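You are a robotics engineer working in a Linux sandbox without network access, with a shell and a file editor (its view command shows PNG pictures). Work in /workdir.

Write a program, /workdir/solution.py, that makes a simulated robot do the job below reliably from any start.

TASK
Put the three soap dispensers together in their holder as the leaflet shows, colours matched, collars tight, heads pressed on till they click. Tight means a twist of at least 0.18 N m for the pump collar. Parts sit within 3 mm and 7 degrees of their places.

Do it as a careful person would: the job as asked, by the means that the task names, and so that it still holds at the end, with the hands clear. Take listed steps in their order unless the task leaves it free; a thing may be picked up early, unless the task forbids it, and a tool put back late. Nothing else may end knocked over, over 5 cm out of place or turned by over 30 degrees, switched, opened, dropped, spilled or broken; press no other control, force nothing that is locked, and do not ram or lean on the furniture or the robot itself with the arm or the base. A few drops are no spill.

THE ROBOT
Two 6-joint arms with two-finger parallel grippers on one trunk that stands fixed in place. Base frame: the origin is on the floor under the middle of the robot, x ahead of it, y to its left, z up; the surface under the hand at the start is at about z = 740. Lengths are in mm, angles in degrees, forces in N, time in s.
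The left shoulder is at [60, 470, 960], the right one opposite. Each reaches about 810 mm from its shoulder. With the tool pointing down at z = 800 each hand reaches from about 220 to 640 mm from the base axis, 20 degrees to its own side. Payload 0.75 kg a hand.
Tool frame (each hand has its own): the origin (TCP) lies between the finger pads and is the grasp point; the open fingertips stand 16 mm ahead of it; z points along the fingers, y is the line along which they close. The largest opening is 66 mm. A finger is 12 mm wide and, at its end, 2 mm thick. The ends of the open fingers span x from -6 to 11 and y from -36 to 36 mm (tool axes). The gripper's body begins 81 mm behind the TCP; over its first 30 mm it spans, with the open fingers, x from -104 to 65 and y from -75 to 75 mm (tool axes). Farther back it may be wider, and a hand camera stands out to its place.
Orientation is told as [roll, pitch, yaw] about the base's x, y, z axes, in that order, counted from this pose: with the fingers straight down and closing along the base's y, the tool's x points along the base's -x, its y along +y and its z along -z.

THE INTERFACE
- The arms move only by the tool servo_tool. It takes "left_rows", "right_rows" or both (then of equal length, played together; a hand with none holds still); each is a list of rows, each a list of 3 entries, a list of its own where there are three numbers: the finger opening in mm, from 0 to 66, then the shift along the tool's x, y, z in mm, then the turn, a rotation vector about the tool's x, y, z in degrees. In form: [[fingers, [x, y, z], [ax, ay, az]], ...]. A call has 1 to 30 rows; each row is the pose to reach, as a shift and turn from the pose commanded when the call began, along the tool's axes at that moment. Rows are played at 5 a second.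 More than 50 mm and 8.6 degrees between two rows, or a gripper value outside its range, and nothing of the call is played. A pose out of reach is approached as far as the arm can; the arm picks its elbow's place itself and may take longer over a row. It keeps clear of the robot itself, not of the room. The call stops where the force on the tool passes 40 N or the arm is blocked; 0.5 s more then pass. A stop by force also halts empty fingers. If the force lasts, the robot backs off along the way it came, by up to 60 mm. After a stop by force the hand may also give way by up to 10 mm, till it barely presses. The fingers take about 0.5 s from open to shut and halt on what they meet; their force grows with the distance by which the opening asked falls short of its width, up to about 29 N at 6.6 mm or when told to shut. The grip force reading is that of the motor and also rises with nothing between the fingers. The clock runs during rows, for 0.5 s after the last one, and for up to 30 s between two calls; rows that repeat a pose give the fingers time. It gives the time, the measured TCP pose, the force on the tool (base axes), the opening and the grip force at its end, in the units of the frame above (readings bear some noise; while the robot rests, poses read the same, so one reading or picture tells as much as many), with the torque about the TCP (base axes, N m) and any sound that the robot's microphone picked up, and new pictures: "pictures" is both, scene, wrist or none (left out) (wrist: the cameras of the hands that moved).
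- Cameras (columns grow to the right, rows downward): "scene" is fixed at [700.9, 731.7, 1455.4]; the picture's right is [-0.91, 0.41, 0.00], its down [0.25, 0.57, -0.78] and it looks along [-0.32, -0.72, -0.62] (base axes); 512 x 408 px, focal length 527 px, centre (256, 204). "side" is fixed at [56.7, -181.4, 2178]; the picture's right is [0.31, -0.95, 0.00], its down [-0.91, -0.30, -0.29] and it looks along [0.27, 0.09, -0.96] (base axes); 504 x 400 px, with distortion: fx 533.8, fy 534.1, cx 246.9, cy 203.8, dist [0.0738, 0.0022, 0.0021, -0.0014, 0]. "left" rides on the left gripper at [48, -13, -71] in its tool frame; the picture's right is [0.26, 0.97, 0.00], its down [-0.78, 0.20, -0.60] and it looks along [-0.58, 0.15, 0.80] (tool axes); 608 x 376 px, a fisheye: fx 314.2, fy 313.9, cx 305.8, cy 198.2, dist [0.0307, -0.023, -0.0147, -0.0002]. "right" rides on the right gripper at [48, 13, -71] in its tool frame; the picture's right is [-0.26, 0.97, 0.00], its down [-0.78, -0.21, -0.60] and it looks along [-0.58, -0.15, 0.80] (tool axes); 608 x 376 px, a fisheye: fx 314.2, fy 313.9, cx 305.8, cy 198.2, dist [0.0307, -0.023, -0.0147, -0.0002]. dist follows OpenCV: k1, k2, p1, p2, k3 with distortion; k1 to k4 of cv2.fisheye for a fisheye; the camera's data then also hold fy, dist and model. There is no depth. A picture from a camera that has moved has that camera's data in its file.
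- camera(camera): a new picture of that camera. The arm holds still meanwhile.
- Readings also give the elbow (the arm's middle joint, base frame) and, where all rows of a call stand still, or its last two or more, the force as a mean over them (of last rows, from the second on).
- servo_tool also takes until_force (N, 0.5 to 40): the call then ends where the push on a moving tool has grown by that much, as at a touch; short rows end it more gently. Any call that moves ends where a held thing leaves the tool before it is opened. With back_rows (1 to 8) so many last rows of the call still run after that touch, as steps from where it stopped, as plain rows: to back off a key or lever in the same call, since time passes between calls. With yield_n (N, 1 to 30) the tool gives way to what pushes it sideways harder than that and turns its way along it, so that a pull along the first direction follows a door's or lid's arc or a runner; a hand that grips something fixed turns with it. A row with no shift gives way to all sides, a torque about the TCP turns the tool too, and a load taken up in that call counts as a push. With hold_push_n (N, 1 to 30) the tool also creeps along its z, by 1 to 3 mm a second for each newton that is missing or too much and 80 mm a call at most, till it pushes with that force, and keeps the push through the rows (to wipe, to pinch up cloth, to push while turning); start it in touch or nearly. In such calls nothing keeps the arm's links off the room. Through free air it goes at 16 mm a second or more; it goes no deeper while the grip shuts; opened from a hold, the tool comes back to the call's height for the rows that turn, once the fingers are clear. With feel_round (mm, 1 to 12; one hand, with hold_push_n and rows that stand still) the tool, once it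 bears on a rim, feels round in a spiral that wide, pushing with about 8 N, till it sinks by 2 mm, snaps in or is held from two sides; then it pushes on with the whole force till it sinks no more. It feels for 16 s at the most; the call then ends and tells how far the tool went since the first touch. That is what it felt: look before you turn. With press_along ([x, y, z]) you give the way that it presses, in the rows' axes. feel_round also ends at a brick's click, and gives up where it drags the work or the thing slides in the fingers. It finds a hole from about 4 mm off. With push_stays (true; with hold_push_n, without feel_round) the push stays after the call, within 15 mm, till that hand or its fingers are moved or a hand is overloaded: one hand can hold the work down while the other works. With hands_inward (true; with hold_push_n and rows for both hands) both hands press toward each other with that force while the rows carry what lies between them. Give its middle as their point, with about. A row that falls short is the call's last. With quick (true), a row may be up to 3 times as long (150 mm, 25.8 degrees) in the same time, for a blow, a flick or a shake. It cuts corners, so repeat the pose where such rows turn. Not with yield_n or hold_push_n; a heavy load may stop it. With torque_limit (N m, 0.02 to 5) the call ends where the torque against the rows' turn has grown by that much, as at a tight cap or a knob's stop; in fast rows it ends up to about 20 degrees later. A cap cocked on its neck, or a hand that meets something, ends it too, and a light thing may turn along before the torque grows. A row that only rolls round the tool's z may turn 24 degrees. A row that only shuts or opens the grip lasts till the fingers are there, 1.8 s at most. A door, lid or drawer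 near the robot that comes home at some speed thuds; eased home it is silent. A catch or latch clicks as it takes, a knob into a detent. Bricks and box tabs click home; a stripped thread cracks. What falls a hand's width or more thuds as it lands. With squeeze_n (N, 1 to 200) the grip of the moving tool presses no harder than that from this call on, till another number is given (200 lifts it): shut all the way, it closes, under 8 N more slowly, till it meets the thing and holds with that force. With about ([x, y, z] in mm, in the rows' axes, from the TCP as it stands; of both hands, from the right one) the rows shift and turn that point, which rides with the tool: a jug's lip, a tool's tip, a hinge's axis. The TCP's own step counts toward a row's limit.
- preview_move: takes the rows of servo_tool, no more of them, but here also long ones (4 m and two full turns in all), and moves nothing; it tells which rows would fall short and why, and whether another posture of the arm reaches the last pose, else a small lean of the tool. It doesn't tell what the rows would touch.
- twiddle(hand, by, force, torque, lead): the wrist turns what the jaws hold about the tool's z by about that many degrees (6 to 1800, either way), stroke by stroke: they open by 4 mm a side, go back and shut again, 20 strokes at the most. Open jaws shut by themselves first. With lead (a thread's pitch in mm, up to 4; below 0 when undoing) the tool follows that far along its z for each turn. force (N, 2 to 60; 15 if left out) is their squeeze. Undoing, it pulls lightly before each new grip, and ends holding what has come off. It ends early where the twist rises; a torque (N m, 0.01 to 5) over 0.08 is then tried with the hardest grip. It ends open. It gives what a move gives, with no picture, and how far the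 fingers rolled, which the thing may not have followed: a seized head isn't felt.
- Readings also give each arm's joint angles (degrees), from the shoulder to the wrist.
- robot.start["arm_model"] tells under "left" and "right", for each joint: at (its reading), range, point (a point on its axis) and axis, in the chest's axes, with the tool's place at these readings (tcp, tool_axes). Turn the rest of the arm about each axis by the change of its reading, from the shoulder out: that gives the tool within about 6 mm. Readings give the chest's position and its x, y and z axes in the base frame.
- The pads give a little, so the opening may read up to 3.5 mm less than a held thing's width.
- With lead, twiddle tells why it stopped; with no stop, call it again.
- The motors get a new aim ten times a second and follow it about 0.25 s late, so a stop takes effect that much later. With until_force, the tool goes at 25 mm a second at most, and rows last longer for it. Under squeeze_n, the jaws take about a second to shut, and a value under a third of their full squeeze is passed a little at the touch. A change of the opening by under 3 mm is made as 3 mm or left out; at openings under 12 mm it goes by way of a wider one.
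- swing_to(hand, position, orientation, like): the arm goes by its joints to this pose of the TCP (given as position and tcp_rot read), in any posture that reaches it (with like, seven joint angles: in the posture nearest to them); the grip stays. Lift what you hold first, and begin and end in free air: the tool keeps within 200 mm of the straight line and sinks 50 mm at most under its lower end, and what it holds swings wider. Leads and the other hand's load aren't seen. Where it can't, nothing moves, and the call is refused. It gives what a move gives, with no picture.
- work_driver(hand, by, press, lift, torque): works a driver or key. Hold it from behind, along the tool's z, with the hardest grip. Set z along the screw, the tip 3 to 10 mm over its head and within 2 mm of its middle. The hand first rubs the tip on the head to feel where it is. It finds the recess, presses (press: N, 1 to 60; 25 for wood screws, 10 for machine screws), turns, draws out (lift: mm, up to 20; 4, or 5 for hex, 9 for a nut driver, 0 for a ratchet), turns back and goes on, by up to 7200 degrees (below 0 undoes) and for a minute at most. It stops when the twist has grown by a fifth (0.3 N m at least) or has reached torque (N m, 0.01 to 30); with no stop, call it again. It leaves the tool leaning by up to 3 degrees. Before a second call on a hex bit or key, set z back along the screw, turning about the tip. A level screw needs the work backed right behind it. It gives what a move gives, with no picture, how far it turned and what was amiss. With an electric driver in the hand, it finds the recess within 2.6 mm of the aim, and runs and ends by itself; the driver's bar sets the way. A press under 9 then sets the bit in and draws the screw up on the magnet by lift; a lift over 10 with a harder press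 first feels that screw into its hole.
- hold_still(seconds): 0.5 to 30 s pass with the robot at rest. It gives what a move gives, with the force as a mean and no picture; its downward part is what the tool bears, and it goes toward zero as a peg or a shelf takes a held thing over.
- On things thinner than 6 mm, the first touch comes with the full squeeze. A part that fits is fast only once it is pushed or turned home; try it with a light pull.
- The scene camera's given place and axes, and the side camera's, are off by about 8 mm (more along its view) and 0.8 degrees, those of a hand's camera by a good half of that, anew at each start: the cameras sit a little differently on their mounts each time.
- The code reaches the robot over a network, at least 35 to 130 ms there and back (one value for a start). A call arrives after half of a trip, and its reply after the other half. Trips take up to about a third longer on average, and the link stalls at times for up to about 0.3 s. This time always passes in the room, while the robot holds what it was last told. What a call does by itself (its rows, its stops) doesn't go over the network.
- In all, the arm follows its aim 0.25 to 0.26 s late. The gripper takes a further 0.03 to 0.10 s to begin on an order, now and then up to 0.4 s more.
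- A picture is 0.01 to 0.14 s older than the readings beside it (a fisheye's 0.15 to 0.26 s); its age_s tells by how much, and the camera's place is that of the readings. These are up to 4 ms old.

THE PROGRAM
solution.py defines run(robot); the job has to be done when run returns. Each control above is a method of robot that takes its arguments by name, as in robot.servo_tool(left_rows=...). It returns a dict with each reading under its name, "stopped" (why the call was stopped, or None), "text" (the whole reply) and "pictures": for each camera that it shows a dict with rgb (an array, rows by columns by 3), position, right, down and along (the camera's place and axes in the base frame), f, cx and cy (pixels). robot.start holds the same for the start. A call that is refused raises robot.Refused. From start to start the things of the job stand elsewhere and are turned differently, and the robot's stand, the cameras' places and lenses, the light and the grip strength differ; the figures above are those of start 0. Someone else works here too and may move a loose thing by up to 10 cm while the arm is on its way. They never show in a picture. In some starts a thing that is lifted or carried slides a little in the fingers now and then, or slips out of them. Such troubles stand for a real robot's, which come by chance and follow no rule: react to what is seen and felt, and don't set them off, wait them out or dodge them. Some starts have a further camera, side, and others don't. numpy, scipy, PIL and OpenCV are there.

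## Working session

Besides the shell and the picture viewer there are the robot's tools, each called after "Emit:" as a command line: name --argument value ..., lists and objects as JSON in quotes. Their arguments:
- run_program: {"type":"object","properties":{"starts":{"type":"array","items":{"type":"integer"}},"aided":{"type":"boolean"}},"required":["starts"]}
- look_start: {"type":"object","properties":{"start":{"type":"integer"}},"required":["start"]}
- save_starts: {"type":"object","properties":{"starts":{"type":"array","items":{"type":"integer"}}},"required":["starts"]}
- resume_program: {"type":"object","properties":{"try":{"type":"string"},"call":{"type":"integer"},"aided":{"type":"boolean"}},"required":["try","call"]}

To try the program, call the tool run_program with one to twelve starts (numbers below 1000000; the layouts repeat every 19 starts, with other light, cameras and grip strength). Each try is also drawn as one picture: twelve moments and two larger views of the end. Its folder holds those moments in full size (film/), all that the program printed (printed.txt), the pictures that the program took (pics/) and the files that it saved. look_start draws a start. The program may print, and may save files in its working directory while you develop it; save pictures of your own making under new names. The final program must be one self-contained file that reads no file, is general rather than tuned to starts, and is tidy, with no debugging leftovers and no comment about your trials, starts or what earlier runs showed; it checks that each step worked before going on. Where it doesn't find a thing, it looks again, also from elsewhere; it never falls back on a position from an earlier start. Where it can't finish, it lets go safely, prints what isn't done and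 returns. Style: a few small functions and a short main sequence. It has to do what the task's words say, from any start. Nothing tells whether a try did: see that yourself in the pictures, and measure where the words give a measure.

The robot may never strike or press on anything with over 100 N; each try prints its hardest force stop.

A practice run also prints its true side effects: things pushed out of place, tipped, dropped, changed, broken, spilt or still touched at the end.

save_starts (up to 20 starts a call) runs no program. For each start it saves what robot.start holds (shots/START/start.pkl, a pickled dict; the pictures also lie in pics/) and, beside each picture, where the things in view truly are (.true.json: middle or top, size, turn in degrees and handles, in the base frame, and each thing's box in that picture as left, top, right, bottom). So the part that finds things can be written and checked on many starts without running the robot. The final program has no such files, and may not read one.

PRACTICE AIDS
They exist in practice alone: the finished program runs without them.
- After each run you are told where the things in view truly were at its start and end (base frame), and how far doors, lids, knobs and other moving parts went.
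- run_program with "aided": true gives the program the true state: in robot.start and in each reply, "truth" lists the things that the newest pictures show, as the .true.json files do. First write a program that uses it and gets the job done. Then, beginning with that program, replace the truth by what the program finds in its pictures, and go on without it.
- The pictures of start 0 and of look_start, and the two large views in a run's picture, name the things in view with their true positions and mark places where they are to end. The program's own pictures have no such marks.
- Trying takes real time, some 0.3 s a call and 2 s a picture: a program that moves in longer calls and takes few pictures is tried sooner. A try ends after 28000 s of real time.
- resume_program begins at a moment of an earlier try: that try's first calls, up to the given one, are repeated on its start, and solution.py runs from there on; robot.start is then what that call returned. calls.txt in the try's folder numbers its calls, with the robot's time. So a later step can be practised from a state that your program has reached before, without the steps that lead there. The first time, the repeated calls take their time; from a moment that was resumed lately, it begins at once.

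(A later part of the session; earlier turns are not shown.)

```bash
cd /workdir && wc -l src/*.py && cat src/a_geom.py src/b_arm.py
```

```text
  108 src/a_geom.py
  198 src/b_arm.py
   69 src/c_shape.py
  100 src/d_parts.py
  171 src/e_view.py
   42 src/f_calib.py
   65 src/g_find.py
  161 src/h_bench.py
  233 src/i_plan.py
  247 src/j_skill.py
  116 src/k_main.py
 1510 total
"""Put three soap dispensers together in their holder.

The arms calibrate themselves against the holder, find every part by fitting its shape to the
hand cameras' pictures, and follow the leaflet: bottles, inserts, collars, heads, name plates.
Lengths are in mm, angles in degrees, poses are 4 x 4 matrices in the base frame.
"""
import copy
import functools
import itertools

import cv2
import numpy as np
from numpy.linalg import inv, norm
from scipy import ndimage
from scipy.optimize import least_squares
from scipy.spatial import ConvexHull
from scipy.spatial.transform import Rotation

TABLE_Z = 740.0
TABLE_MIDDLE, TABLE_HALF = np.array([520, 0]), np.array([310, 700])
TABLE_COLOUR = np.array([100, 64, 63], np.float32)
PLATFORM_X, PLATFORM_Z = 185.0, 836.0  # front edge of the stand that bears the arms
UP = np.array([0.0, 0.0, 1.0])


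class Trouble(RuntimeError):
    """A step did not work."""


def altered(original, **changes):
    changed = copy.copy(original)
    vars(changed).update(changes)
    return changed


# ---------------------------------------------------------------- geometry

def shift(x=0.0, y=0.0, z=0.0):
    pose = np.eye(4)
    pose[:3, 3] = x, y, z
    return pose


def turn(axis, degrees):
    """The turn about 'x', 'y' or 'z', for one angle or an array of them."""
    angle = np.radians(degrees)
    i, j = {"x": (1, 2), "y": (2, 0), "z": (0, 1)}[axis]
    pose = np.tile(np.eye(4), np.shape(angle) + (1, 1))
    pose[..., i, i] = pose[..., j, j] = np.cos(angle)
    pose[..., j, i], pose[..., i, j] = np.sin(angle), -np.sin(angle)
    return pose


def from_twist(numbers):
    pose = shift(*numbers[:3])
    pose[:3, :3] = cv2.Rodrigues(np.radians(numbers[3:]))[0]
    return pose


def twist(pose):
    """Shift and rotation vector of a pose."""
    rotation = Rotation.from_matrix(pose[..., :3, :3]).as_rotvec(degrees=True)
    return np.concatenate([pose[..., :3, 3], rotation], -1)


def place(pose, points):
    return np.asarray(points) @ pose[:3, :3].T + pose[:3, 3]


def unit(vectors):
    return vectors / (norm(vectors, axis=-1, keepdims=True) + 1e-12)


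def wrap(degrees, period=360.0):
    return (degrees + period / 2) % period - period / 2


def heading(vector):
    return np.degrees(np.arctan2(vector[..., 1], vector[..., 0]))


def lean(pose):
    """Angle between a pose's z and the vertical line."""
    return np.degrees(np.arccos(np.minimum(abs(pose[..., 2, 2]), 1)))


def raised(pose, height):
    return shift(z=height) @ pose


def erect(pose):
    return shift(*pose[:3, 3]) @ turn("z", heading(pose[:3, 0]))


def flat(pose):
    return raised(erect(pose), TABLE_Z - pose[2, 3])


def jiggled(pose):
    """A few poses around this one, as far off as a thing may be set down."""
    return [shift(x, y) @ pose @ turn("z", x * y / 12) for x in (-6, 6) for y in (-6, 6)]


def spun(pose, step, period=360):
    """A pose turned about the vertical in steps."""
    return turn("z", np.arange(0, period, step)) @ pose


# ---------------------------------------------------------------- arms

JOINT_AXES = "zyyzyz"
LINKS = np.array([[0, 0, 0], [59.55, 0, 300], [0, 0, 300], [0, 0, 0], [0, 0, 0], [0, 0, 199.8]])
JOINT_RANGE = np.array([[-120, -35, 29, -80, 18, -168], [120, 68, 155, 80, 121, 168]])
STIFFNESS = np.array([75, 265, 240, 50, 140, 50]) * 1000 * np.pi / 180  # N mm per degree
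FRICTION = np.array([0.35, 0.7, 0.4, 0.12, 0.05, 0.3])  # how far the joints trail their aims
STEERING = np.array([0.3, 0, 0, 1, 1, 0])  # the joints that answer best to small changes
ROLL = np.eye(6)[5]
DOWN = turn("y", 180)
OPEN = 66.0


def link_frames(shoulder, joints):
    frame, frames = shift(*shoulder), []
    for k, axis in enumerate(JOINT_AXES):
        frame = frame @ turn(axis, joints[..., k]) @ shift(*LINKS[k])
        frames.append(frame)
    return frames


def solve_joints(shoulder, pose):
    """Joint angles for one tool pose or many, elbow up; NaN where it is out of reach."""
    wrist = pose[..., :3, 3] - LINKS[5, 2] * pose[..., :3, 2] - shoulder
    span, upper, fore = norm(wrist, axis=-1), norm(LINKS[1]), LINKS[2, 2]
    crank = np.arctan2(LINKS[1, 0], LINKS[1, 2])
    with np.errstate(invalid="ignore"):
        elbow = np.arccos((span ** 2 - upper ** 2 - fore ** 2) / (2 * upper * fore)) + crank
        rise = np.arccos((span ** 2 + upper ** 2 - fore ** 2) / (2 * upper * span)) + crank
    lift = np.arccos(wrist[..., 2] / span) - rise
    forearm = turn("z", heading(wrist)) @ turn("y", np.degrees(lift + elbow))
    hand = np.swapaxes(forearm, -1, -2) @ pose
    bend = np.arccos(np.clip(hand[..., 2, 2], -1, 1))
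    roll = np.arctan2(hand[..., 2, 1], -hand[..., 2, 0])
    return np.stack([heading(wrist), np.degrees(lift), np.degrees(elbow),
                     heading(hand[..., :, 2]), np.degrees(bend), np.degrees(roll)], -1)


def sag(joints):
    """How far the joints give under the arm's own weight."""
    upper, fore = np.sin(np.radians([joints[..., 1:2] + 11, joints[..., 1:2] + joints[..., 2:3]]))
    return upper * [0, 1, 0, 0, 0, 0] + fore * [0, 0.5, 0.67, 0, 0, 0]


def in_range(joints, slack=0.0):
    return ((joints > JOINT_RANGE[0] - slack) & (joints < JOINT_RANGE[1] + slack)).all(-1)


class Arm:
    """One arm, moved in true poses: joint offsets, friction and softness are allowed for."""

    def __init__(self, robot, side):
        self.robot, self.side = robot, side
        start = robot.start
        self.shoulder = np.add(start["chest position"], start["arm_model"][side]["point"][1])
        self.offsets = np.zeros(6)
        self.opening, self.load, self.grip, self.clicked = OPEN, None, None, False
        self.gains = np.ones(3, np.float32)
        self.read(start)
        self.rest()
        self.eye = self.nominal_eye = inv(self.reading) @ camera_pose(start["pictures"][side])

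    def forward(self, joints):
        return link_frames(self.shoulder, joints)[-1]

    def solve(self, pose):
        return solve_joints(self.shoulder, pose)

    @property
    def joints(self):
        return self.motors + self.offsets

    @property
    def aim(self):
        return self.motor_aim + self.offsets

    @property
    def pose(self):
        return self.forward(self.joints)

    def carried(self, tool):
        return [self.load.at(tool @ inv(self.grip))] if self.load else []

    def read(self, reply):
        roll, pitch, yaw = reply[f"{self.side}_tcp_rot"]
        self.reading = (shift(*reply[f"{self.side}_position"])
                        @ turn("z", yaw) @ turn("y", pitch) @ turn("x", roll) @ DOWN)
        self.motors = self.solve(self.reading)
        self.width = reply[f"{self.side}_gripper_width"]
        self.force = np.array(reply[f"{self.side}_wrist_force"])
        self.torque = np.array(reply[f"{self.side}_torque"])
        self.clicked |= any(sound in str(reply.get("heard")) for sound in ("snap", "click"))
        return reply

    def rest(self):
        """Take it that the arm aims at where it stands, as it does after a stop."""
        self.motor_aim, self.lead = self.motors, np.zeros(6)

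    def levers(self, joints, tip=np.eye(4)):
        """How far a point of the tool shifts for a radian of each joint."""
        frames = link_frames(self.shoulder, joints)
        pivots = [shift(*self.shoulder)] + frames[:-1]
        return np.array([np.cross(pivot[:3, "xyz".index(axis)], (frames[-1] @ tip - pivot)[:3, 3])
                         for pivot, axis in zip(pivots, JOINT_AXES)])

    def give(self, joints, force):
        """How far beyond these angles the motors must aim for the tool to push with a force."""
        return self.levers(joints) @ force / STIFFNESS

    def send(self, steps, **options):
        rows = [[self.opening, step[:3], step[3:]] for step in steps.tolist()]
        try:
            return self.read(self.robot.servo_tool(**{f"{self.side}_rows": rows}, **options))
        except self.robot.Refused as refusal:
            raise Trouble(f"the {self.side} arm refused a move: {refusal}") from refusal

    def play(self, aims):
        """Aim at these joint angles, row by row."""
        if np.isnan(aims).any():
            raise Trouble(f"out of the {self.side} arm's reach")
        for first in range(0, len(aims), 30):
            motors = np.array([self.aim, *aims[first:first + 30]]) - self.offsets
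            poses = self.forward(motors - sag(motors))
            reply = self.send(twist(inv(poses[0]) @ poses[1:]))
            self.motor_aim = motors[-1]
            if reply["stopped"] or "out of reach" in reply["text"]:
                self.rest()
                raise Trouble(f"the {self.side} arm stopped: {reply['stopped'] or 'out of reach'}")

    def line(self, start, goal, speed):
        """Joint angles, one set a row, that take the tool straight to the goal and ease it in."""
        first, last = self.solve(start), self.solve(goal)
        if np.isnan(first + last).any():
            raise Trouble(f"out of the {self.side} arm's reach")
        for count in itertools.count(3):
            share = np.linspace(0, 1, count + 1)[:, None]
            share = share ** 2 * (3 - 2 * share)
            swung = first + share * (last - first)
            poses = self.forward(swung)
            poses[:, :3, 3] = start[:3, 3] + share * (goal - start)[:3, 3]
            path = self.solve(poses) if in_range(self.solve(poses), 8).all() else swung
            steps = twist(inv(self.forward(path[:-1])) @ self.forward(path[1:]))
            if norm(steps[:, :3], axis=1).max() < speed / 5 and norm(steps[:, 3:], axis=1).max() < 7:
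                return path

    def move(self, *goals, speed=190.0):
        """Go through poses in free air, leading each joint by its friction, and learn from where it ends."""
        legs = [self.line(start, goal, speed)[1:] for start, goal in zip((self.pose,) + goals, goals)
                if not np.allclose(start, goal)]
        path, aims = np.concatenate([[self.joints]] + legs), [self.joints + self.lead]
        for before, joints in zip(path, path[1:]):
            change = np.clip(2 * (joints - before), -0.7 * FRICTION, 0.7 * FRICTION)
            self.lead = np.clip(self.lead + change, -FRICTION, FRICTION)
            aims.append(joints + self.lead)
        self.play(aims + 2 * aims[-1:])
        self.motor_aim = self.motor_aim + 0.25 * np.clip(self.joints - path[-1], -1.5, 1.5)

    def glide(self, goal, way=-UP, steer=0.5, patience=0):
        """Creep along a way to the goal, steering onto its line by the wrist, unless something holds the tool up."""
        tip, lag = inv(self.grip) if self.load else PAD, 0.0
        for _ in range(60):
            error = ((goal - self.pose) @ tip)[:3, 3]
            ahead = error @ way
            patience -= ahead < 0.8
            say("    g", ahead, error - ahead * way, lag, self.force)
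            held_up = lag + min(self.force[2], 9) > 13
            if held_up or ahead < 0.8 and (patience < 0 or norm(error - ahead * way) < 0.6):
                if steer: say("   glided", 0, ahead, norm(error - ahead * way), lag)
                return
            pace = np.clip(ahead / 4, 1.5, 5) * (ahead >= 0.8)
            levers = STEERING[:, None] * self.levers(self.joints, tip) @ (np.eye(3) - np.outer(way, way))
            swerve = STEERING * (levers @ np.linalg.solve(levers.T @ levers + 1600 * np.eye(3), error))
            aim = self.solve(shift(*pace * way) @ self.forward(self.aim)) + steer * np.degrees(swerve)
            self.play([(self.aim + 3 * aim) / 4, aim])
            advance = ahead - ((goal - self.pose) @ tip)[:3, 3] @ way
            lag = max(0, lag + pace - 2 * advance)

    def fingers(self, opening):
        self.opening, self.clicked = float(min(opening, OPEN)), False
        self.send(np.zeros((3, 6)))

    def look(self):
        return View(self, self.send(np.zeros((1, 6)), pictures="wrist")["pictures"][self.side])

    def lookout(self, bearing, reach, tilt, roll):
        """A pose high over the table; the bearing counts toward the other arm."""
        inward = 1 if self.side == "right" else -1
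        return (shift(*self.shoulder[:2], TABLE_Z + 260) @ turn("z", inward * bearing) @ shift(reach)
                @ turn("y", -tilt) @ turn("x", inward * roll / 3) @ turn("z", inward * roll) @ DOWN)


def camera_pose(picture):
    pose = shift(*picture["position"])
    axes = np.column_stack([picture["right"], picture["down"], picture["along"]])
    pose[:3, :3] = Rotation.from_matrix(axes).as_matrix()
    return pose
```

```bash
cd /workdir && cat src/c_shape.py src/d_parts.py src/h_bench.py
```

```text
# ---------------------------------------------------------------- shapes

def block(xs, ys, zs, bevel=0.0):
    corners = np.array(list(itertools.product(xs, ys, zs)), float)
    inward = np.sign(corners.mean(0) - corners) * bevel
    return np.concatenate([corners + inward * (1 - axis) for axis in np.eye(3)])


def lathe(*profile):
    """The corners of a round solid, from pairs of radius and height."""
    return np.concatenate([turn("z", np.arange(0, 360, 15))[:, :3, :3] @ [r, 0, z] for r, z in profile])


def rectangle(x0, x1, y0, y1, z):
    return np.array([[x0, y0, z], [x1, y0, z], [x1, y1, z], [x0, y1, z]], float)


def edge_marks(start, end, outward, face, other_face, spacing):
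    count = int(np.ceil(norm(end - start) / spacing))
    return [[start + (end - start) * (k + 0.5) / count, unit(end - start), outward, face, other_face]
            for k in range(count)]


class Shape:
    """Convex solids, with marks along their edges.

    A mark holds a point, the edge's direction, the way out of the solid and the two faces' normals.
    A shape with rims is known in pictures by these outlines of its top faces, any other by its silhouette.
    """

    def __init__(self, *solids, rims=(), spacing=4.0):
        self.solids, marks, rim_marks = [], [], []
        for corners in solids:
            hull = ConvexHull(corners)
            self.solids.append(np.unique(hull.equations.round(5), axis=0))
            for one, neighbours in enumerate(hull.neighbors):
                for other in neighbours[neighbours > one]:
                    faces = hull.equations[[one, other], :3]
                    if faces[0] @ faces[1] < 0.9999:
                        ends = corners[np.intersect1d(hull.simplices[one], hull.simplices[other])]
                        marks += edge_marks(*ends, faces.sum(0), *faces, spacing)
        for rim in rims:
            for start, end in zip(rim, np.roll(rim, -1, 0)):
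                rim_marks += edge_marks(start, end, np.cross(end - start, UP), UP, 0 * UP, spacing)
        self.corners = np.unique(np.concatenate(solids), axis=0)
        self.points = np.concatenate([np.array(marks)[:, 0], self.corners])
        self.marks, self.rimmed = np.array(rim_marks or marks), bool(rims)
        self.middle = (self.points.min(0) + self.points.max(0)) / 2
        self.radius = norm(self.points - self.middle, axis=1).max()

    def above(self, level):
        """The same shape, known in pictures only by its marks above a level."""
        return altered(self, marks=self.marks[self.marks[:, 0, 2] >= level])

    def distance(self, points):
        return np.min([(planes[:, :3] @ points.T + planes[:, 3:]).max(0) for planes in self.solids], 0)

    def hides(self, eye, points, margin):
        """Which points lie behind the solids, grown by the margin, as seen from the eye."""
        hidden, rays = np.zeros(len(points), bool), points - eye
        near = norm(np.cross(unit(rays), self.middle - eye), axis=1) < self.radius + margin + 1
        for planes in self.solids if near.any() else []:
            slope = planes[:, :3] @ rays[near].T + 1e-9
            share = (margin - planes[:, 3] - planes[:, :3] @ eye)[:, None] / slope
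            enters = np.where(slope < 0, share, 0).max(0, initial=0)
            hidden[near] |= enters < np.where(slope > 0, share, 1).min(0, initial=1)
        return hidden


# ---------------------------------------------------------------- the parts and the hands

POCKETS = {"orange": -80, "green": 0, "blue": 80}
HOLDER = Shape(
    block((-125, 125), (-22, 50), (0, 34)), block((-125, 125), (-50, 50), (0, 22)),
    rims=[rectangle(-125, 125, -22, 50, 34), rectangle(-125, 125, -50, -21, 22)]
    + [rectangle(x - 26.75, x + 26.75, -13, 40.5, 34)[::-1] for x in POCKETS.values()]
    + [rectangle(x - 23.15, x + 23.15, -42.2, -34.2, 22)[::-1] for x in POCKETS.values()], spacing=7)
BOTTLE = Shape(block((-24.8, 24.8), (-24.8, 24.8), (0, 72), 2.3), lathe((13, 70), (13, 89.7)))
INSERT = Shape(lathe((2.4, 0), (2.4, 35)), lathe((2.4, 31), (7.7, 42.5), (7.7, 71)),
               lathe((12.7, 70.5), (12.7, 72)), lathe((6.5, 71), (6.5, 85.3)), lathe((3.3, 85), (3.3, 101.7)))
COLLAR = Shape(lathe((17.1, 0), (17.1, 17)), rims=[lathe((17.1, 17)), lathe((7.1, 17))[::-1]], spacing=3)
SPOUT = block((-4.2, 4.2), (-33.3, 0), (11.4, 18), 0.8)
HEAD = Shape(lathe((11.9, 0), (11.9, 17.7), (10.4, 19.2)), SPOUT, spacing=2.5)
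PLATE = Shape(block((-21.85, 21.85), (-2.85, 2.85), (0.15, 33.85), 0.6), spacing=2.5)
RACK = Shape(block((-73, 73), (-21, 21), (0, 81)), block((-79, 79), (-38, 38), (0, 7)), spacing=8)
STAND = Shape(block((-99, 99), (-20, 20), (0, 14)), spacing=8)
PERIODS = {HOLDER: 360, BOTTLE: 90, INSERT: 15, COLLAR: 15, HEAD: 360, PLATE: 180}  # of their symmetry

WEDGE = np.concatenate([rectangle(-1.6, 8.4, -0.1, 1.7, 15.6), rectangle(-30.4, 24.4, 8, 37.1, -65)])
KNUCKLE = block((0, 34), (-2, 33), (-70, -44), 5)
FINGERS = {side: Shape(WEDGE * [1, side, 1], KNUCKLE * [1, side, 1]) for side in (1, -1)}
PALM = Shape(block((-18, 22), (-76, 76), (-86, -60)), block((-28, 36), (-38, 38), (-220, -80)),
             block((-109, 0), (-24, 24), (-132, -82)), block((30, 66), (-25, 25), (-92, -68)), spacing=8)
FINGERTIPS = Shape(*[(WEDGE + [0, OPEN / 2, 0]) * [1, side, 1] for side in (1, -1)], spacing=2).above(-32)


class Thing:
    def __init__(self, shape, pose=None, colour=None, name=None):
        self.shape, self.pose, self.colour, self.name = shape, pose, colour, name

    @property
    def middle(self):
        return place(self.pose, self.shape.middle)

    def at(self, pose):
        return Thing(self.shape, pose, self.colour, self.name)

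    def gap(self, others, enough=30.0):
        """The distance to the nearest of the other things, up to what is enough."""
        for other in others:
            if norm(self.middle - other.middle) < self.shape.radius + other.shape.radius + enough:
                between = inv(other.pose) @ self.pose
                enough = min(enough, other.shape.distance(place(between, self.shape.points)).min(),
                             self.shape.distance(place(inv(between), other.shape.points)).min())
        return enough


PLATFORM = Thing(Shape(block((0, PLATFORM_X), (-620, 620), (TABLE_Z, PLATFORM_Z)), spacing=20), np.eye(4))


def fingers_at(tool, width):
    return [Thing(shape, tool @ shift(y=side * width / 2)) for side, shape in FINGERS.items()]


def hand_at(tool, width):
    return fingers_at(tool, width) + [Thing(PALM, tool)]


PAD = shift(2.5, 0, 10)  # where the fingers bear on a part


def grips(height, width, yaws, tilts, cost=0.0, spot=(0, 0)):
    """Ways to hold a part: the tool's pose in its frame, the width between the fingers and a cost."""
    return [(shift(*spot, height) @ turn("z", yaw) @ turn("y", -tilt) @ DOWN @ inv(PAD), width, cost + (tilt / 25) ** 2)
            for yaw in yaws for tilt in tilts]


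def clear_of(solid, holds):
    thing = Thing(Shape(solid), np.eye(4))
    return [hold for hold in holds if thing.gap(fingers_at(*hold[:2])) > -0.5]


STRAIGHT = 0.1  # a grip that costs less than this is from straight above
MAKESHIFT = 4.0  # a grip that costs this much will move a part, but not fit it
ROUND = range(0, 360, 15)
GRIPS = {
    BOTTLE: grips(58, 50, range(0, 360, 90), range(-40, 61, 10)) + grips(82, 26, ROUND, range(0, 51, 10), MAKESHIFT),
    INSERT: grips(83, 13, ROUND, range(0, 61, 10)),
    COLLAR: grips(9.5, 34, ROUND, range(0, 51, 10)),
    HEAD: clear_of(SPOUT, grips(10.5, 24, range(0, 360, 10), range(0, 51, 10)))
    + grips(13.5, 45, (0, 180), range(0, 51, 10), 2 * MAKESHIFT, (0, -10.7)),
    PLATE: grips(27, 44, (90, 270), range(-10, 51, 5)),  # tilted farther back, the camera sees it edge on
    HOLDER: [hold for x in (-40, 40) for hold in grips(21, 26.5, (90, 270), range(-30, 31, 10), 0, (x, 14))],
}
SLOT_GRIPS = [grip for grip, _, cost in GRIPS[PLATE] if grip[1, 2] > 0.4 and cost < MAKESHIFT]  # clear of the pumps
SEATS = {BOTTLE: (13.75, 10), INSERT: (13.75, 30), COLLAR: (13.75, 88), HEAD: (13.75, 122), PLATE: (-38.2, 10)}
DEPTHS = {BOTTLE: 24, INSERT: 71, COLLAR: 45, HEAD: 11, PLATE: 12}  # of the straight way into the seat
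# Heights over its seat at which a part meets the rim, may be let go, and comes to rest by its own weight.
ENTRIES = {BOTTLE: (24, 12, 0), INSERT: (62, 8, 0), COLLAR: (14, 17, 9), HEAD: (10, 11.5, 8), PLATE: (12, 6, 0)}
NAMES = {BOTTLE: "bottle", INSERT: "pump insert", COLLAR: "collar", HEAD: "pump head", PLATE: "name plate"}


class Part(Thing):
    def __init__(self, shape, bay):
        super().__init__(shape, None, "white" if shape in (INSERT, COLLAR) else bay, f"{NAMES[shape]} ({bay})")
        self.bay, self.seat = bay, shift(POCKETS[bay], *SEATS[shape])
        self.done, self.mishaps = False, 0


# ---------------------------------------------------------------- the bench

LOOKOUTS = [(62, 300, 0, 10), (66, 510, 0, -35), (52, 420, -15, 35), (48, 630, 30, 0), (42, 380, 5, -20),
            (38, 520, 10, 25), (20, 500, 5, -10), (22, 270, -5, 15), (-8, 440, 0, 10), (-8, 235, -5, -15)]
CARRIERS = {INSERT: (RACK, 12, 82), PLATE: (STAND, 4, 15)}  # with the heights of the part's foot and of the rim
CELL = 5.0
CELLS = np.stack(np.meshgrid(np.arange(180, 860, CELL), np.arange(-720, 720, CELL), [TABLE_Z], indexing="ij"),
                 -1)[:, :, 0]


class Bench:
    """The arms, what is known of the table and the things on it, and what is still to do."""

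    def __init__(self, robot):
        self.arms = [Arm(robot, "right"), Arm(robot, "left")]
        self.holder = Thing(HOLDER, None, "white", "holder")
        self.parts = [Part(shape, bay) for shape in SEATS for bay in POCKETS]
        self.fixtures, self.bare, self.given_up = {}, None, []
        self.dice, self.surveyed = np.random.default_rng(0), False

    @property
    def todo(self):
        return [part for part in self.parts if not part.done and part not in self.given_up]

    def give_up(self, part):
        """Leave out a part and those that would go on top of it."""
        self.given_up += [part] + [other for other in self.parts[self.parts.index(part):]
                                   if other.bay == part.bay and other.shape is not PLATE]

    def things(self, *but):
        return [thing for thing in [self.holder, *self.parts, *self.fixtures.values()]
                if thing.pose is not None and thing not in but]

    def part(self, shape, bay):
        return next(part for part in self.parts if part.shape is shape and part.bay == bay)

    def height(self, part):
        """How high a part sits over its seat; infinite if it is elsewhere or askew."""
        offset = inv(self.holder.pose @ part.seat) @ part.pose
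        return offset[2, 3] if norm(offset[:2, 3]) < 8 and offset[2, 2] > 0.95 else np.inf

    def move_holder(self, pose):
        """Note a new pose of the holder, and of all that sits in it."""
        for part in self.parts:
            if part.pose is not None and self.height(part) < np.inf:
                part.pose = pose @ inv(self.holder.pose) @ part.pose
        self.holder.pose = pose

    def make_way(self, arm):
        for other in self.arms:
            home = other.lookout(*LOOKOUTS[-1])
            if other is not arm and norm((home - other.pose)[:3, 3]) > 50:
                travel(self, other, home)


def survey(bench):
    """Pictures of the whole table, from other places each time."""
    views, change = [], bench.dice.uniform(-1, 1, 4) * [4, 15, 3, 25] * bench.surveyed
    for arm in bench.arms:
        bench.make_way(arm)
        arm.opening = OPEN
        for lookout in LOOKOUTS:
            travel(bench, arm, arm.lookout(*lookout + change))
            views.append(arm.look())
    bench.surveyed = True
    return views


def calibrate(bench, views):
    """Find the holder, and calibrate the cameras and the arms by it."""
    for arm in bench.arms:
        calibrate_camera(arm, [view for view in views if view.arm is arm][::3])
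    pose = None
    for _ in range(2):
        sightings = [(view, seen) for view in views if (seen := sight_holder(view, pose)) is not None]
        if not sightings:
            raise Trouble("the holder is not found")
        pose = calibrate_joints(bench.arms, sightings)
    say("holder", twist(pose), [view.arm.side[0] for view, _ in sightings], bench.arms[0].offsets, bench.arms[1].offsets)
    if any(sum(view.arm is arm for view, _ in sightings) < 2 for arm in bench.arms):
        raise Trouble("the holder is not seen from enough sides")
    bench.holder.pose = pose


def find_again(bench, thing, pose, views):
    others = bench.things(thing)
    return track(thing.at(pose), best_views(thing.at(pose), views, others), others)


def find_holder(bench, views):
    holder = bench.holder
    pose = find_again(bench, holder, holder.pose, views)
    pose = search(holder, views, [], upright(HOLDER)) if pose is None else pose
    if pose is None:
        raise Trouble("the holder is not found")
    bench.move_holder(flat(pose))


def find_part(bench, part, views):
    """Seek a part in its rack or stand, on the table, and in its seat."""
    base, foot, hidden = CARRIERS.get(part.shape, (None, 0, 0))
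    top = Thing(part.shape.above(hidden - foot), None, part.colour)
    pose = search(top, views, bench.things(bench.fixtures.get(base)), upright(part.shape, foot))
    if pose is None and part.mishaps:
        pose = find_again(bench, part, raised(bench.holder.pose @ part.seat, ENTRIES[part.shape][2]), views)
    return pose


def find_parts(bench, views):
    for part in bench.todo:
        if part.pose is not None:
            part.pose = find_again(bench, part, part.pose, views)
    for shape in (BOTTLE, INSERT, PLATE, HEAD, COLLAR):
        missing = [part for part in bench.todo if part.shape is shape and part.pose is None]
        for part in missing:
            part.pose = find_part(bench, part, views)
        found = [part for part in bench.things() if part.shape is shape]
        if shape in CARRIERS and len(found) == 3 and (len(missing) == 3 or CARRIERS[shape][0] not in bench.fixtures):
            bench.fixtures[CARRIERS[shape][0]] = carrier(CARRIERS[shape][0], found)


def take_stock(bench):
    """Look the table over until all is found; what stays hidden is left out."""
    for _ in range(4):
        views = survey(bench)
        if bench.holder.pose is None:
            calibrate(bench, views)
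        else:
            find_holder(bench, views)
        find_parts(bench, views)
        missing = [part for part in bench.todo if part.pose is None]
        say("MISSING", [part.name for part in missing])
        if not missing:
            break
    for part in missing:
        print(f"The {part.name} is not found.")
        bench.give_up(part)
    if bench.bare is None:
        map_table(bench, views)


def map_table(bench, views):
    """Mark where the table is free or under a loose thing, and take what else stands on it for tall."""
    bare = np.zeros(CELLS.shape[:2], bool)
    for view in views:
        points = place(inv(view.pose), CELLS)
        seen = cv2.remap(cv2.erode(view.mask("table"), None), view.pixels(points).astype(np.float32), None, 0)
        bare |= (seen > 0) & view.shows(points.reshape(-1, 3), []).reshape(bare.shape)
    for thing in bench.things():
        bare |= (thing.shape.distance(place(inv(thing.pose), CELLS.reshape(-1, 3))) < 25).reshape(bare.shape)
    bare = ~ndimage.binary_opening(~bare, np.ones((7, 7)))
    patches = ndimage.label(ndimage.binary_opening(bare, np.ones((7, 7))))[0]
    bench.bare = patches == np.bincount(patches[patches > 0]).argmax()
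    edges = ConvexHull(CELLS[bench.bare][:, :2]).equations
    patches, count = ndimage.label(~bench.bare & (CELLS[..., :2] @ edges[:, :2].T + edges[:, 2] < -20).all(-1))
    for foot in (CELLS[patches == k + 1] for k in range(count)):
        if len(foot) > 40:
            shape = Shape(np.concatenate([foot, foot + [125, 0, 255]]), spacing=25)
            bench.fixtures[shape] = Thing(shape, np.eye(4))
```

```bash
cd /workdir && cat src/i_plan.py src/k_main.py
```

```text
# ---------------------------------------------------------------- planning

HOVER = shift(z=-45)
BARRED = 30.0  # the cost of a seat that no arm can serve
UPRIGHT_REACH = 545.0  # from a shoulder, with the tool pointing straight down
BULGES = sorted(itertools.product((-40, 0, 40, 80, 120), (-80, -40, 0, 40, 80)), key=norm)
STRETCH = np.array([0, 1.5, 3, 0, 9, 0])  # how far the joints may leave their range to fetch a far part


def opening_for(width):
    return min(width + (13 if width == 44 else 20), OPEN)


def lift_for(part):
    return 20 + DEPTHS[part.shape] * (part.shape in CARRIERS)


def strain(arm, poses, lift, slack=0.0):
    """How awkward it is for an arm to take tool poses and rise from them; infinite out of its reach."""
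    joints = arm.solve(np.array([poses, poses @ HOVER, raised(poses, lift)]))
    cost = (joints[..., 5] / 110) ** 2 + (joints[..., 3] / 50) ** 2 + np.maximum(45 - joints[..., 2], 0) / 12
    return np.where(in_range(joints, slack), cost + 8 * ~in_range(joints), np.inf).max(0)


def ground_gap(tools):
    """How far the palm stays from the table and from the robot's own stand."""
    x, z = np.moveaxis(tools[..., ::2, :3] @ PALM.corners.T + tools[..., ::2, 3:], -2, 0)
    return np.minimum(z - TABLE_Z, np.maximum(x - PLATFORM_X, z - PLATFORM_Z)).min(-1)


def clearance(tool, width, things):
    """How far a hand stays from the things and the ground."""
    return min([ground_gap(tool)] + [piece.gap(things + [PLATFORM], 12) for piece in hand_at(tool, width)])


def options(bench, part, start, goals, dearest):
    """Arm, grip, width and goal for each way to take a part to a goal, the cheapest first; mishaps shuffle them."""
    holds = [hold for hold in GRIPS[part.shape] if hold[2] < dearest]
    poses, found = np.array([hold[0] for hold in holds]), []
    lift, slack = (lift_for(part) + 10, STRETCH) if dearest > MAKESHIFT else (DEPTHS[part.shape] + 28, 0)
    for arm in bench.arms:
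        strains = strain(arm, np.concatenate([[start], goals])[:, None] @ poses, lift, slack)
        costs = 0.6 * strains[0] + strains[1:] + [hold[2] + part.mishaps * bench.dice.random() for hold in holds]
        found += [(costs[goal, hold], arm, *holds[hold][:2], goals[goal]) for goal, hold in np.argwhere(costs < np.inf)]
    return sorted(found, key=lambda option: option[0])


def planner(bench, part, things, dearest=np.inf):
    """A function that picks the best of the options, counting how well the hand keeps clear, or None."""
    @functools.cache
    def crowding(tool, width):
        tool = np.frombuffer(tool).reshape(4, 4)
        gap = min(clearance(pose, opening_for(width), things) for pose in (tool, tool @ HOVER))
        return np.inf if gap < 1.5 else 12 / gap - 1

    def plan(start, goals):
        best, least = None, np.inf
        for cost, arm, grip, width, goal in options(bench, part, start, goals, dearest):
            for pose in (goal, start):
                if cost < least:
                    cost += crowding((pose @ grip).round(4).tobytes(), width)
            if cost < least:
                best, least = (arm, grip, width, goal), cost - 0.3
        return best

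    return plan


def aloft(arm, pose, level):
    """The pose raised to a level, and drawn toward the shoulder as far as the reach requires."""
    pose = raised(pose, level - pose[2, 3])
    inward = unit(arm.shoulder[:2] - pose[:2, 3])
    poses = np.array([shift(*inward * way) @ pose for way in range(0, 120, 10)])
    return poses[in_range(arm.solve(poses), 3).argmax()]


def travel(bench, arm, goal):
    """Go up, across and down to a pose, no higher than it takes to pass over everything."""
    things, start = bench.things(arm.load) + [PLATFORM], arm.pose
    for level in max(start[2, 3], goal[2, 3]) + np.arange(0, 200, 15):
        way = [aloft(arm, start, level), aloft(arm, goal, level)]
        if level > TABLE_Z + 235 or all(
                piece.gap(things, 12) >= 12 for tool in arm.forward(arm.line(*way, 130))
                for piece in hand_at(tool, arm.width) + arm.carried(tool)):
            break
    arm.move(*way, goal)


def free_spots(bench, part, keep_out):
    """Places on the table with room for a part and the fingers, the nearest to the holder first."""
    room = 62 if part.shape in (BOTTLE, HEAD) else 45
    spots = CELLS[::4, ::4][ndimage.distance_transform_edt(bench.bare)[::4, ::4] * CELL > room]
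    spots = spots[np.min([norm((spots - arm.shoulder)[:, :2], axis=1) for arm in bench.arms], 0) < UPRIGHT_REACH + 40]
    for thing in bench.things(part) + keep_out:
        spots = spots[thing.shape.distance(place(inv(thing.pose), spots)) > room - 12]
    ways = norm(spots - bench.holder.middle, axis=1) + norm(spots - part.middle, axis=1)
    return spots[np.argsort(ways)]


def alike(part, pose):
    """The poses that are as good as this one, by the part's symmetry."""
    return pose @ turn("z", np.arange(0, 360, PERIODS[part.shape]))


def things_to_come(bench, part, holder):
    """How all else will stand when it is the part's turn, with the holder at this pose."""
    earlier = bench.parts[:bench.parts.index(part)]
    seated = [other.at(holder @ other.seat) for other in earlier]
    return bench.things(bench.holder, part, *earlier) + [bench.holder.at(holder)] + seated


def can_take(bench, part, things):
    return planner(bench, part, things)(part.pose, [part.pose]) is not None


def seat_planner(bench, part, things, holder):
    """A function that plans to take a part from a pose to its seat; a head is pressed on from straight above."""
    plan = planner(bench, part, things, STRAIGHT if part.shape is HEAD else MAKESHIFT)
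    return lambda start: plan(start, alike(part, holder @ part.seat))


def slots_open(bench, holder):
    """Whether a hand can get at the name plates' slots, with the holder at this pose."""
    return all(seat_planner(bench, part, things_to_come(bench, part, holder), holder)(holder @ part.seat)
               for part in bench.todo if part.shape is PLATE)


def plan_stopover(bench, part, holder, keep_out=()):
    """A plan to set a part down on the table where it is out of the way and can go on to its seat."""
    plan = planner(bench, part, bench.things(part))
    onward = seat_planner(bench, part, things_to_come(bench, part, holder), holder)
    for spot in free_spots(bench, part, list(keep_out)) if can_take(bench, part, bench.things(part)) else []:
        goals = [goal for goal in shift(*spot[:2]) @ upright(part.shape) if all(map(onward, jiggled(goal)))]
        found = goals and plan(part.pose, np.concatenate([alike(part, goal) for goal in goals]))
        if found:
            return found
    raise Trouble(f"there is no way to move the {part.name}")


def plan_return(bench, arm):
    """Where to set a held part down again: where it was, but a name plate on the bare table."""
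    part = arm.load
    for spot in free_spots(bench, part, []) if part.shape is PLATE else []:
        for goal in shift(*spot[:2]) @ spun(shift(z=TABLE_Z), 30):
            if strain(arm, goal @ arm.grip, 50) < 3 and clearance(goal @ arm.grip, OPEN, bench.things(part)) > 8:
                return goal
    return part.pose


def work_costs(bench, poses):
    """For poses of the holder, how much trouble it is to bring all parts to their seats and screw the collars on."""
    total = np.zeros(len(poses))
    for part in bench.todo:
        goals, costs = poses @ part.seat, [np.full(len(poses), BARRED if part.shape in (INSERT, PLATE) else 4.0)]
        spans = [norm(goals[:, :2, 3] - arm.shoulder[:2], axis=1) for arm in bench.arms]
        for grip in SLOT_GRIPS if part.shape is PLATE else []:
            cost = lean(grip) / 30 + np.where(ground_gap(goals @ grip) > 20, 0, np.inf)
            for arm in bench.arms:
                detour = 2.5 * np.isinf(strain(arm, alike(part, part.pose) @ grip, 40)).all()
                costs.append(cost + strain(arm, goals @ grip, 40) / 2 + detour)
        for arm, span in zip(bench.arms, spans):
            if part.shape is not PLATE and norm(part.pose[:2, 3] - arm.shoulder[:2]) < 700:
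                costs.append(np.where(span < 660, (np.maximum(span - 520, 0) / 100) ** 2, np.inf))
        total += np.min(costs, axis=0)
        if part.shape is COLLAR:
            excess = np.min(spans, axis=0) - UPRIGHT_REACH
            total += np.where(excess < 15, np.maximum(excess + 5, 0) / 3, np.inf)
    return total


def sliding(start, goal, bulge):
    """The holder's poses on a slide to the goal that bulges out by a level vector."""
    share = np.linspace(0, 1, 41)
    poses = turn("z", heading(start[:3, 0]) + share * twist(inv(start) @ goal)[5])
    poses[:, :3, 3] = start[:3, 3] + np.outer(share, (goal - start)[:3, 3])
    poses[:, :2, 3] += np.outer(4 * share * (1 - share), bulge)
    return poses


def in_the_way(bench, path):
    """The loose parts that the holder would come too near on a path."""
    loose = [part for part in bench.todo if part.pose[2, 3] < TABLE_Z + 2 or part.shape not in CARRIERS]
    gaps = holder_gaps(path, np.array([part.middle for part in loose]))
    room = np.minimum([min(part.shape.radius, 36) + 14 for part in loose], gaps[0] - 1)
    return list(itertools.compress(loose, gaps.min(0) < room))


def slide_goals(bench):
    """Poses for the holder, each with the trouble of sliding it there and working on it, the best first."""
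    goals = np.concatenate([shift(x, y) @ spun(shift(z=TABLE_Z), 10)
                            for x in range(280, 480, 15) for y in range(-260, 260, 20)])
    moves = twist(inv(bench.holder.pose) @ goals)
    costs = np.mean([work_costs(bench, poses) for poses in jiggled(goals)], axis=0)
    costs += 2.5 + norm(moves[:, :2], axis=1) / 100 + abs(moves[:, 5]) / 30
    return [(goals[k], costs[k]) for k in np.argsort(costs)]


def open_paths(start, goal, fixed):
    """Slides that keep the holder off the fixed points, the more so the more it turns; each with its detour."""
    margin = 14 + min(abs(twist(inv(start) @ goal)[5]) / 4, 16)
    for bulge in BULGES if holder_gaps(goal[None], fixed).min() > margin else []:
        path = sliding(start, goal, bulge)
        gaps = holder_gaps(path[::2], fixed).min(1)
        if (gaps >= np.minimum(margin, gaps[0] + np.arange(len(gaps)))).all():
            yield path, norm(bulge)


def plan_slide(bench):
    """A path on the table for the holder to where the arms can work on it best, or None if it had better stay."""
    start = bench.holder.pose
    fixed = np.concatenate([CELLS[ndimage.binary_dilation(bench.bare) & ~bench.bare][::2]]
                           + [place(thing.pose, thing.shape.points[::2]) for thing in bench.fixtures.values()])
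    best, least = None, work_costs(bench, start[None])[0] + BARRED * (not slots_open(bench, start))
    for goal, cost in slide_goals(bench):
        if cost >= least:
            break
        for path, detour in open_paths(start, goal, fixed):
            total = cost + detour / 40 + 3 * len(in_the_way(bench, path))
            if total < least and not slots_open(bench, goal @ shift(y=-10)):
                total += BARRED
            if total < least:
                best, least = path, total
    if least == np.inf:
        raise Trouble("the holder cannot be brought within reach")
    return best


def holder_gaps(poses, points):
    """Level distances from the holder at each pose to each point."""
    local = (points - poses[:, None, :3, 3]) @ poses[:, :3, :2]
    return norm(np.maximum(abs(local) - [125, 50], 0), axis=-1)


# ---------------------------------------------------------------- the job

SEATED = 5.0  # a part that is seen to sit lower than this over its seat is in


def bring_holder_near(bench):
    """Slide the empty holder to where the arms can work on it, clearing its way first."""
    for _ in range(5):
        path = plan_slide(bench)
        if path is None:
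            return
        say("slide", twist(bench.holder.pose), twist(path[-1]), [part.name for part in in_the_way(bench, path)], (path[20] - path[0] / 2 - path[-1] / 2)[:2, 3])
        for part in in_the_way(bench, path):
            move_aside(bench, part, path[-1], [bench.holder.at(pose) for pose in path[::2]])
        slide_holder(bench, path)
        planned, reached = work_costs(bench, np.array([path[-1], bench.holder.pose]))
        if reached < planned + 4 and slots_open(bench, bench.holder.pose):
            return


def clear_round_holder(bench):
    """Move the parts that the hands could not get at once the holder is filled."""
    for part in bench.todo:
        if not can_take(bench, part, things_to_come(bench, part, bench.holder.pose)):
            move_aside(bench, part, bench.holder.pose)


def move_aside(bench, part, holder, keep_out=()):
    arm, grip, width, goal = plan_stopover(bench, part, holder, keep_out)
    say("ASIDE", part.name, twist(goal))
    pick_up(bench, part, arm, grip, width)
    set_down(bench, arm, goal)


def bring_in(bench, part):
    """Take a part to its seat, by way of the table if no one grip will do, until it is seen to sit there."""
    moves = itertools.count(1)
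    while bench.height(part) > {COLLAR: 18, HEAD: 13}.get(part.shape, SEATED):
        if next(moves) > 5:
            raise Trouble(f"the {part.name} does not get into its seat")
        plan = seat_planner(bench, part, bench.things(part), bench.holder.pose)(part.pose)
        if plan:
            arm, grip, width, goal = plan
            pick_up(bench, part, arm, grip, width)
            put_in(bench, arm, inv(bench.holder.pose) @ goal)
        else:
            move_aside(bench, part, bench.holder.pose)


def install(bench, part):
    snap(bench)
    say("INSTALL", part.name)
    bring_in(bench, part)
    if part.shape is COLLAR:
        tighten(bench, part)
    if part.shape is HEAD:
        press_on(bench, part)
    part.done = bench.height(part) < SEATED
    if not part.done:
        raise Trouble(f"the {part.name} sits too high")
    part.pose = raised(erect(part.pose), -bench.height(part))


def assemble(bench):
    take_stock(bench)
    if bench.todo and all(bench.height(part) == np.inf for part in bench.parts if part.pose is not None):
        bring_holder_near(bench)
        clear_round_holder(bench)
    for part in bench.todo:
        install(bench, part)
    for part in bench.parts:
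        if part.shape is HEAD and part.done:
            press_on(bench, part)


def let_go(bench):
    """Set down what the hands hold and open them."""
    for arm in bench.arms:
        if arm.load and arm.width > 4:
            set_down(bench, arm, plan_return(bench, arm))
        elif arm.opening == 0:
            release(arm)


def park(bench):
    bench.make_way(None)


def attempt(step, bench):
    try:
        step(bench)
    except (RuntimeError, ValueError) as trouble:
        say("TROUBLE", trouble, "" if isinstance(trouble, Trouble) else __import__("traceback").format_exc())
        print(f"Trouble: {trouble}.")
        return False
    return True


def note_mishap(bench):
    for part in bench.todo[:1]:
        part.mishaps += 1
        if part.mishaps > 5:
            bench.give_up(part)


def run(robot):
    robot = Recorder(robot)
    bench = Bench(robot)
    for _ in range(14):
        attempt(let_go, bench)
        if attempt(assemble, bench):
            break
        note_mishap(bench)
    attempt(let_go, bench)
    attempt(park, bench)
    print("Not done:", ", ".join(part.name for part in bench.parts if not part.done) or "nothing")
```

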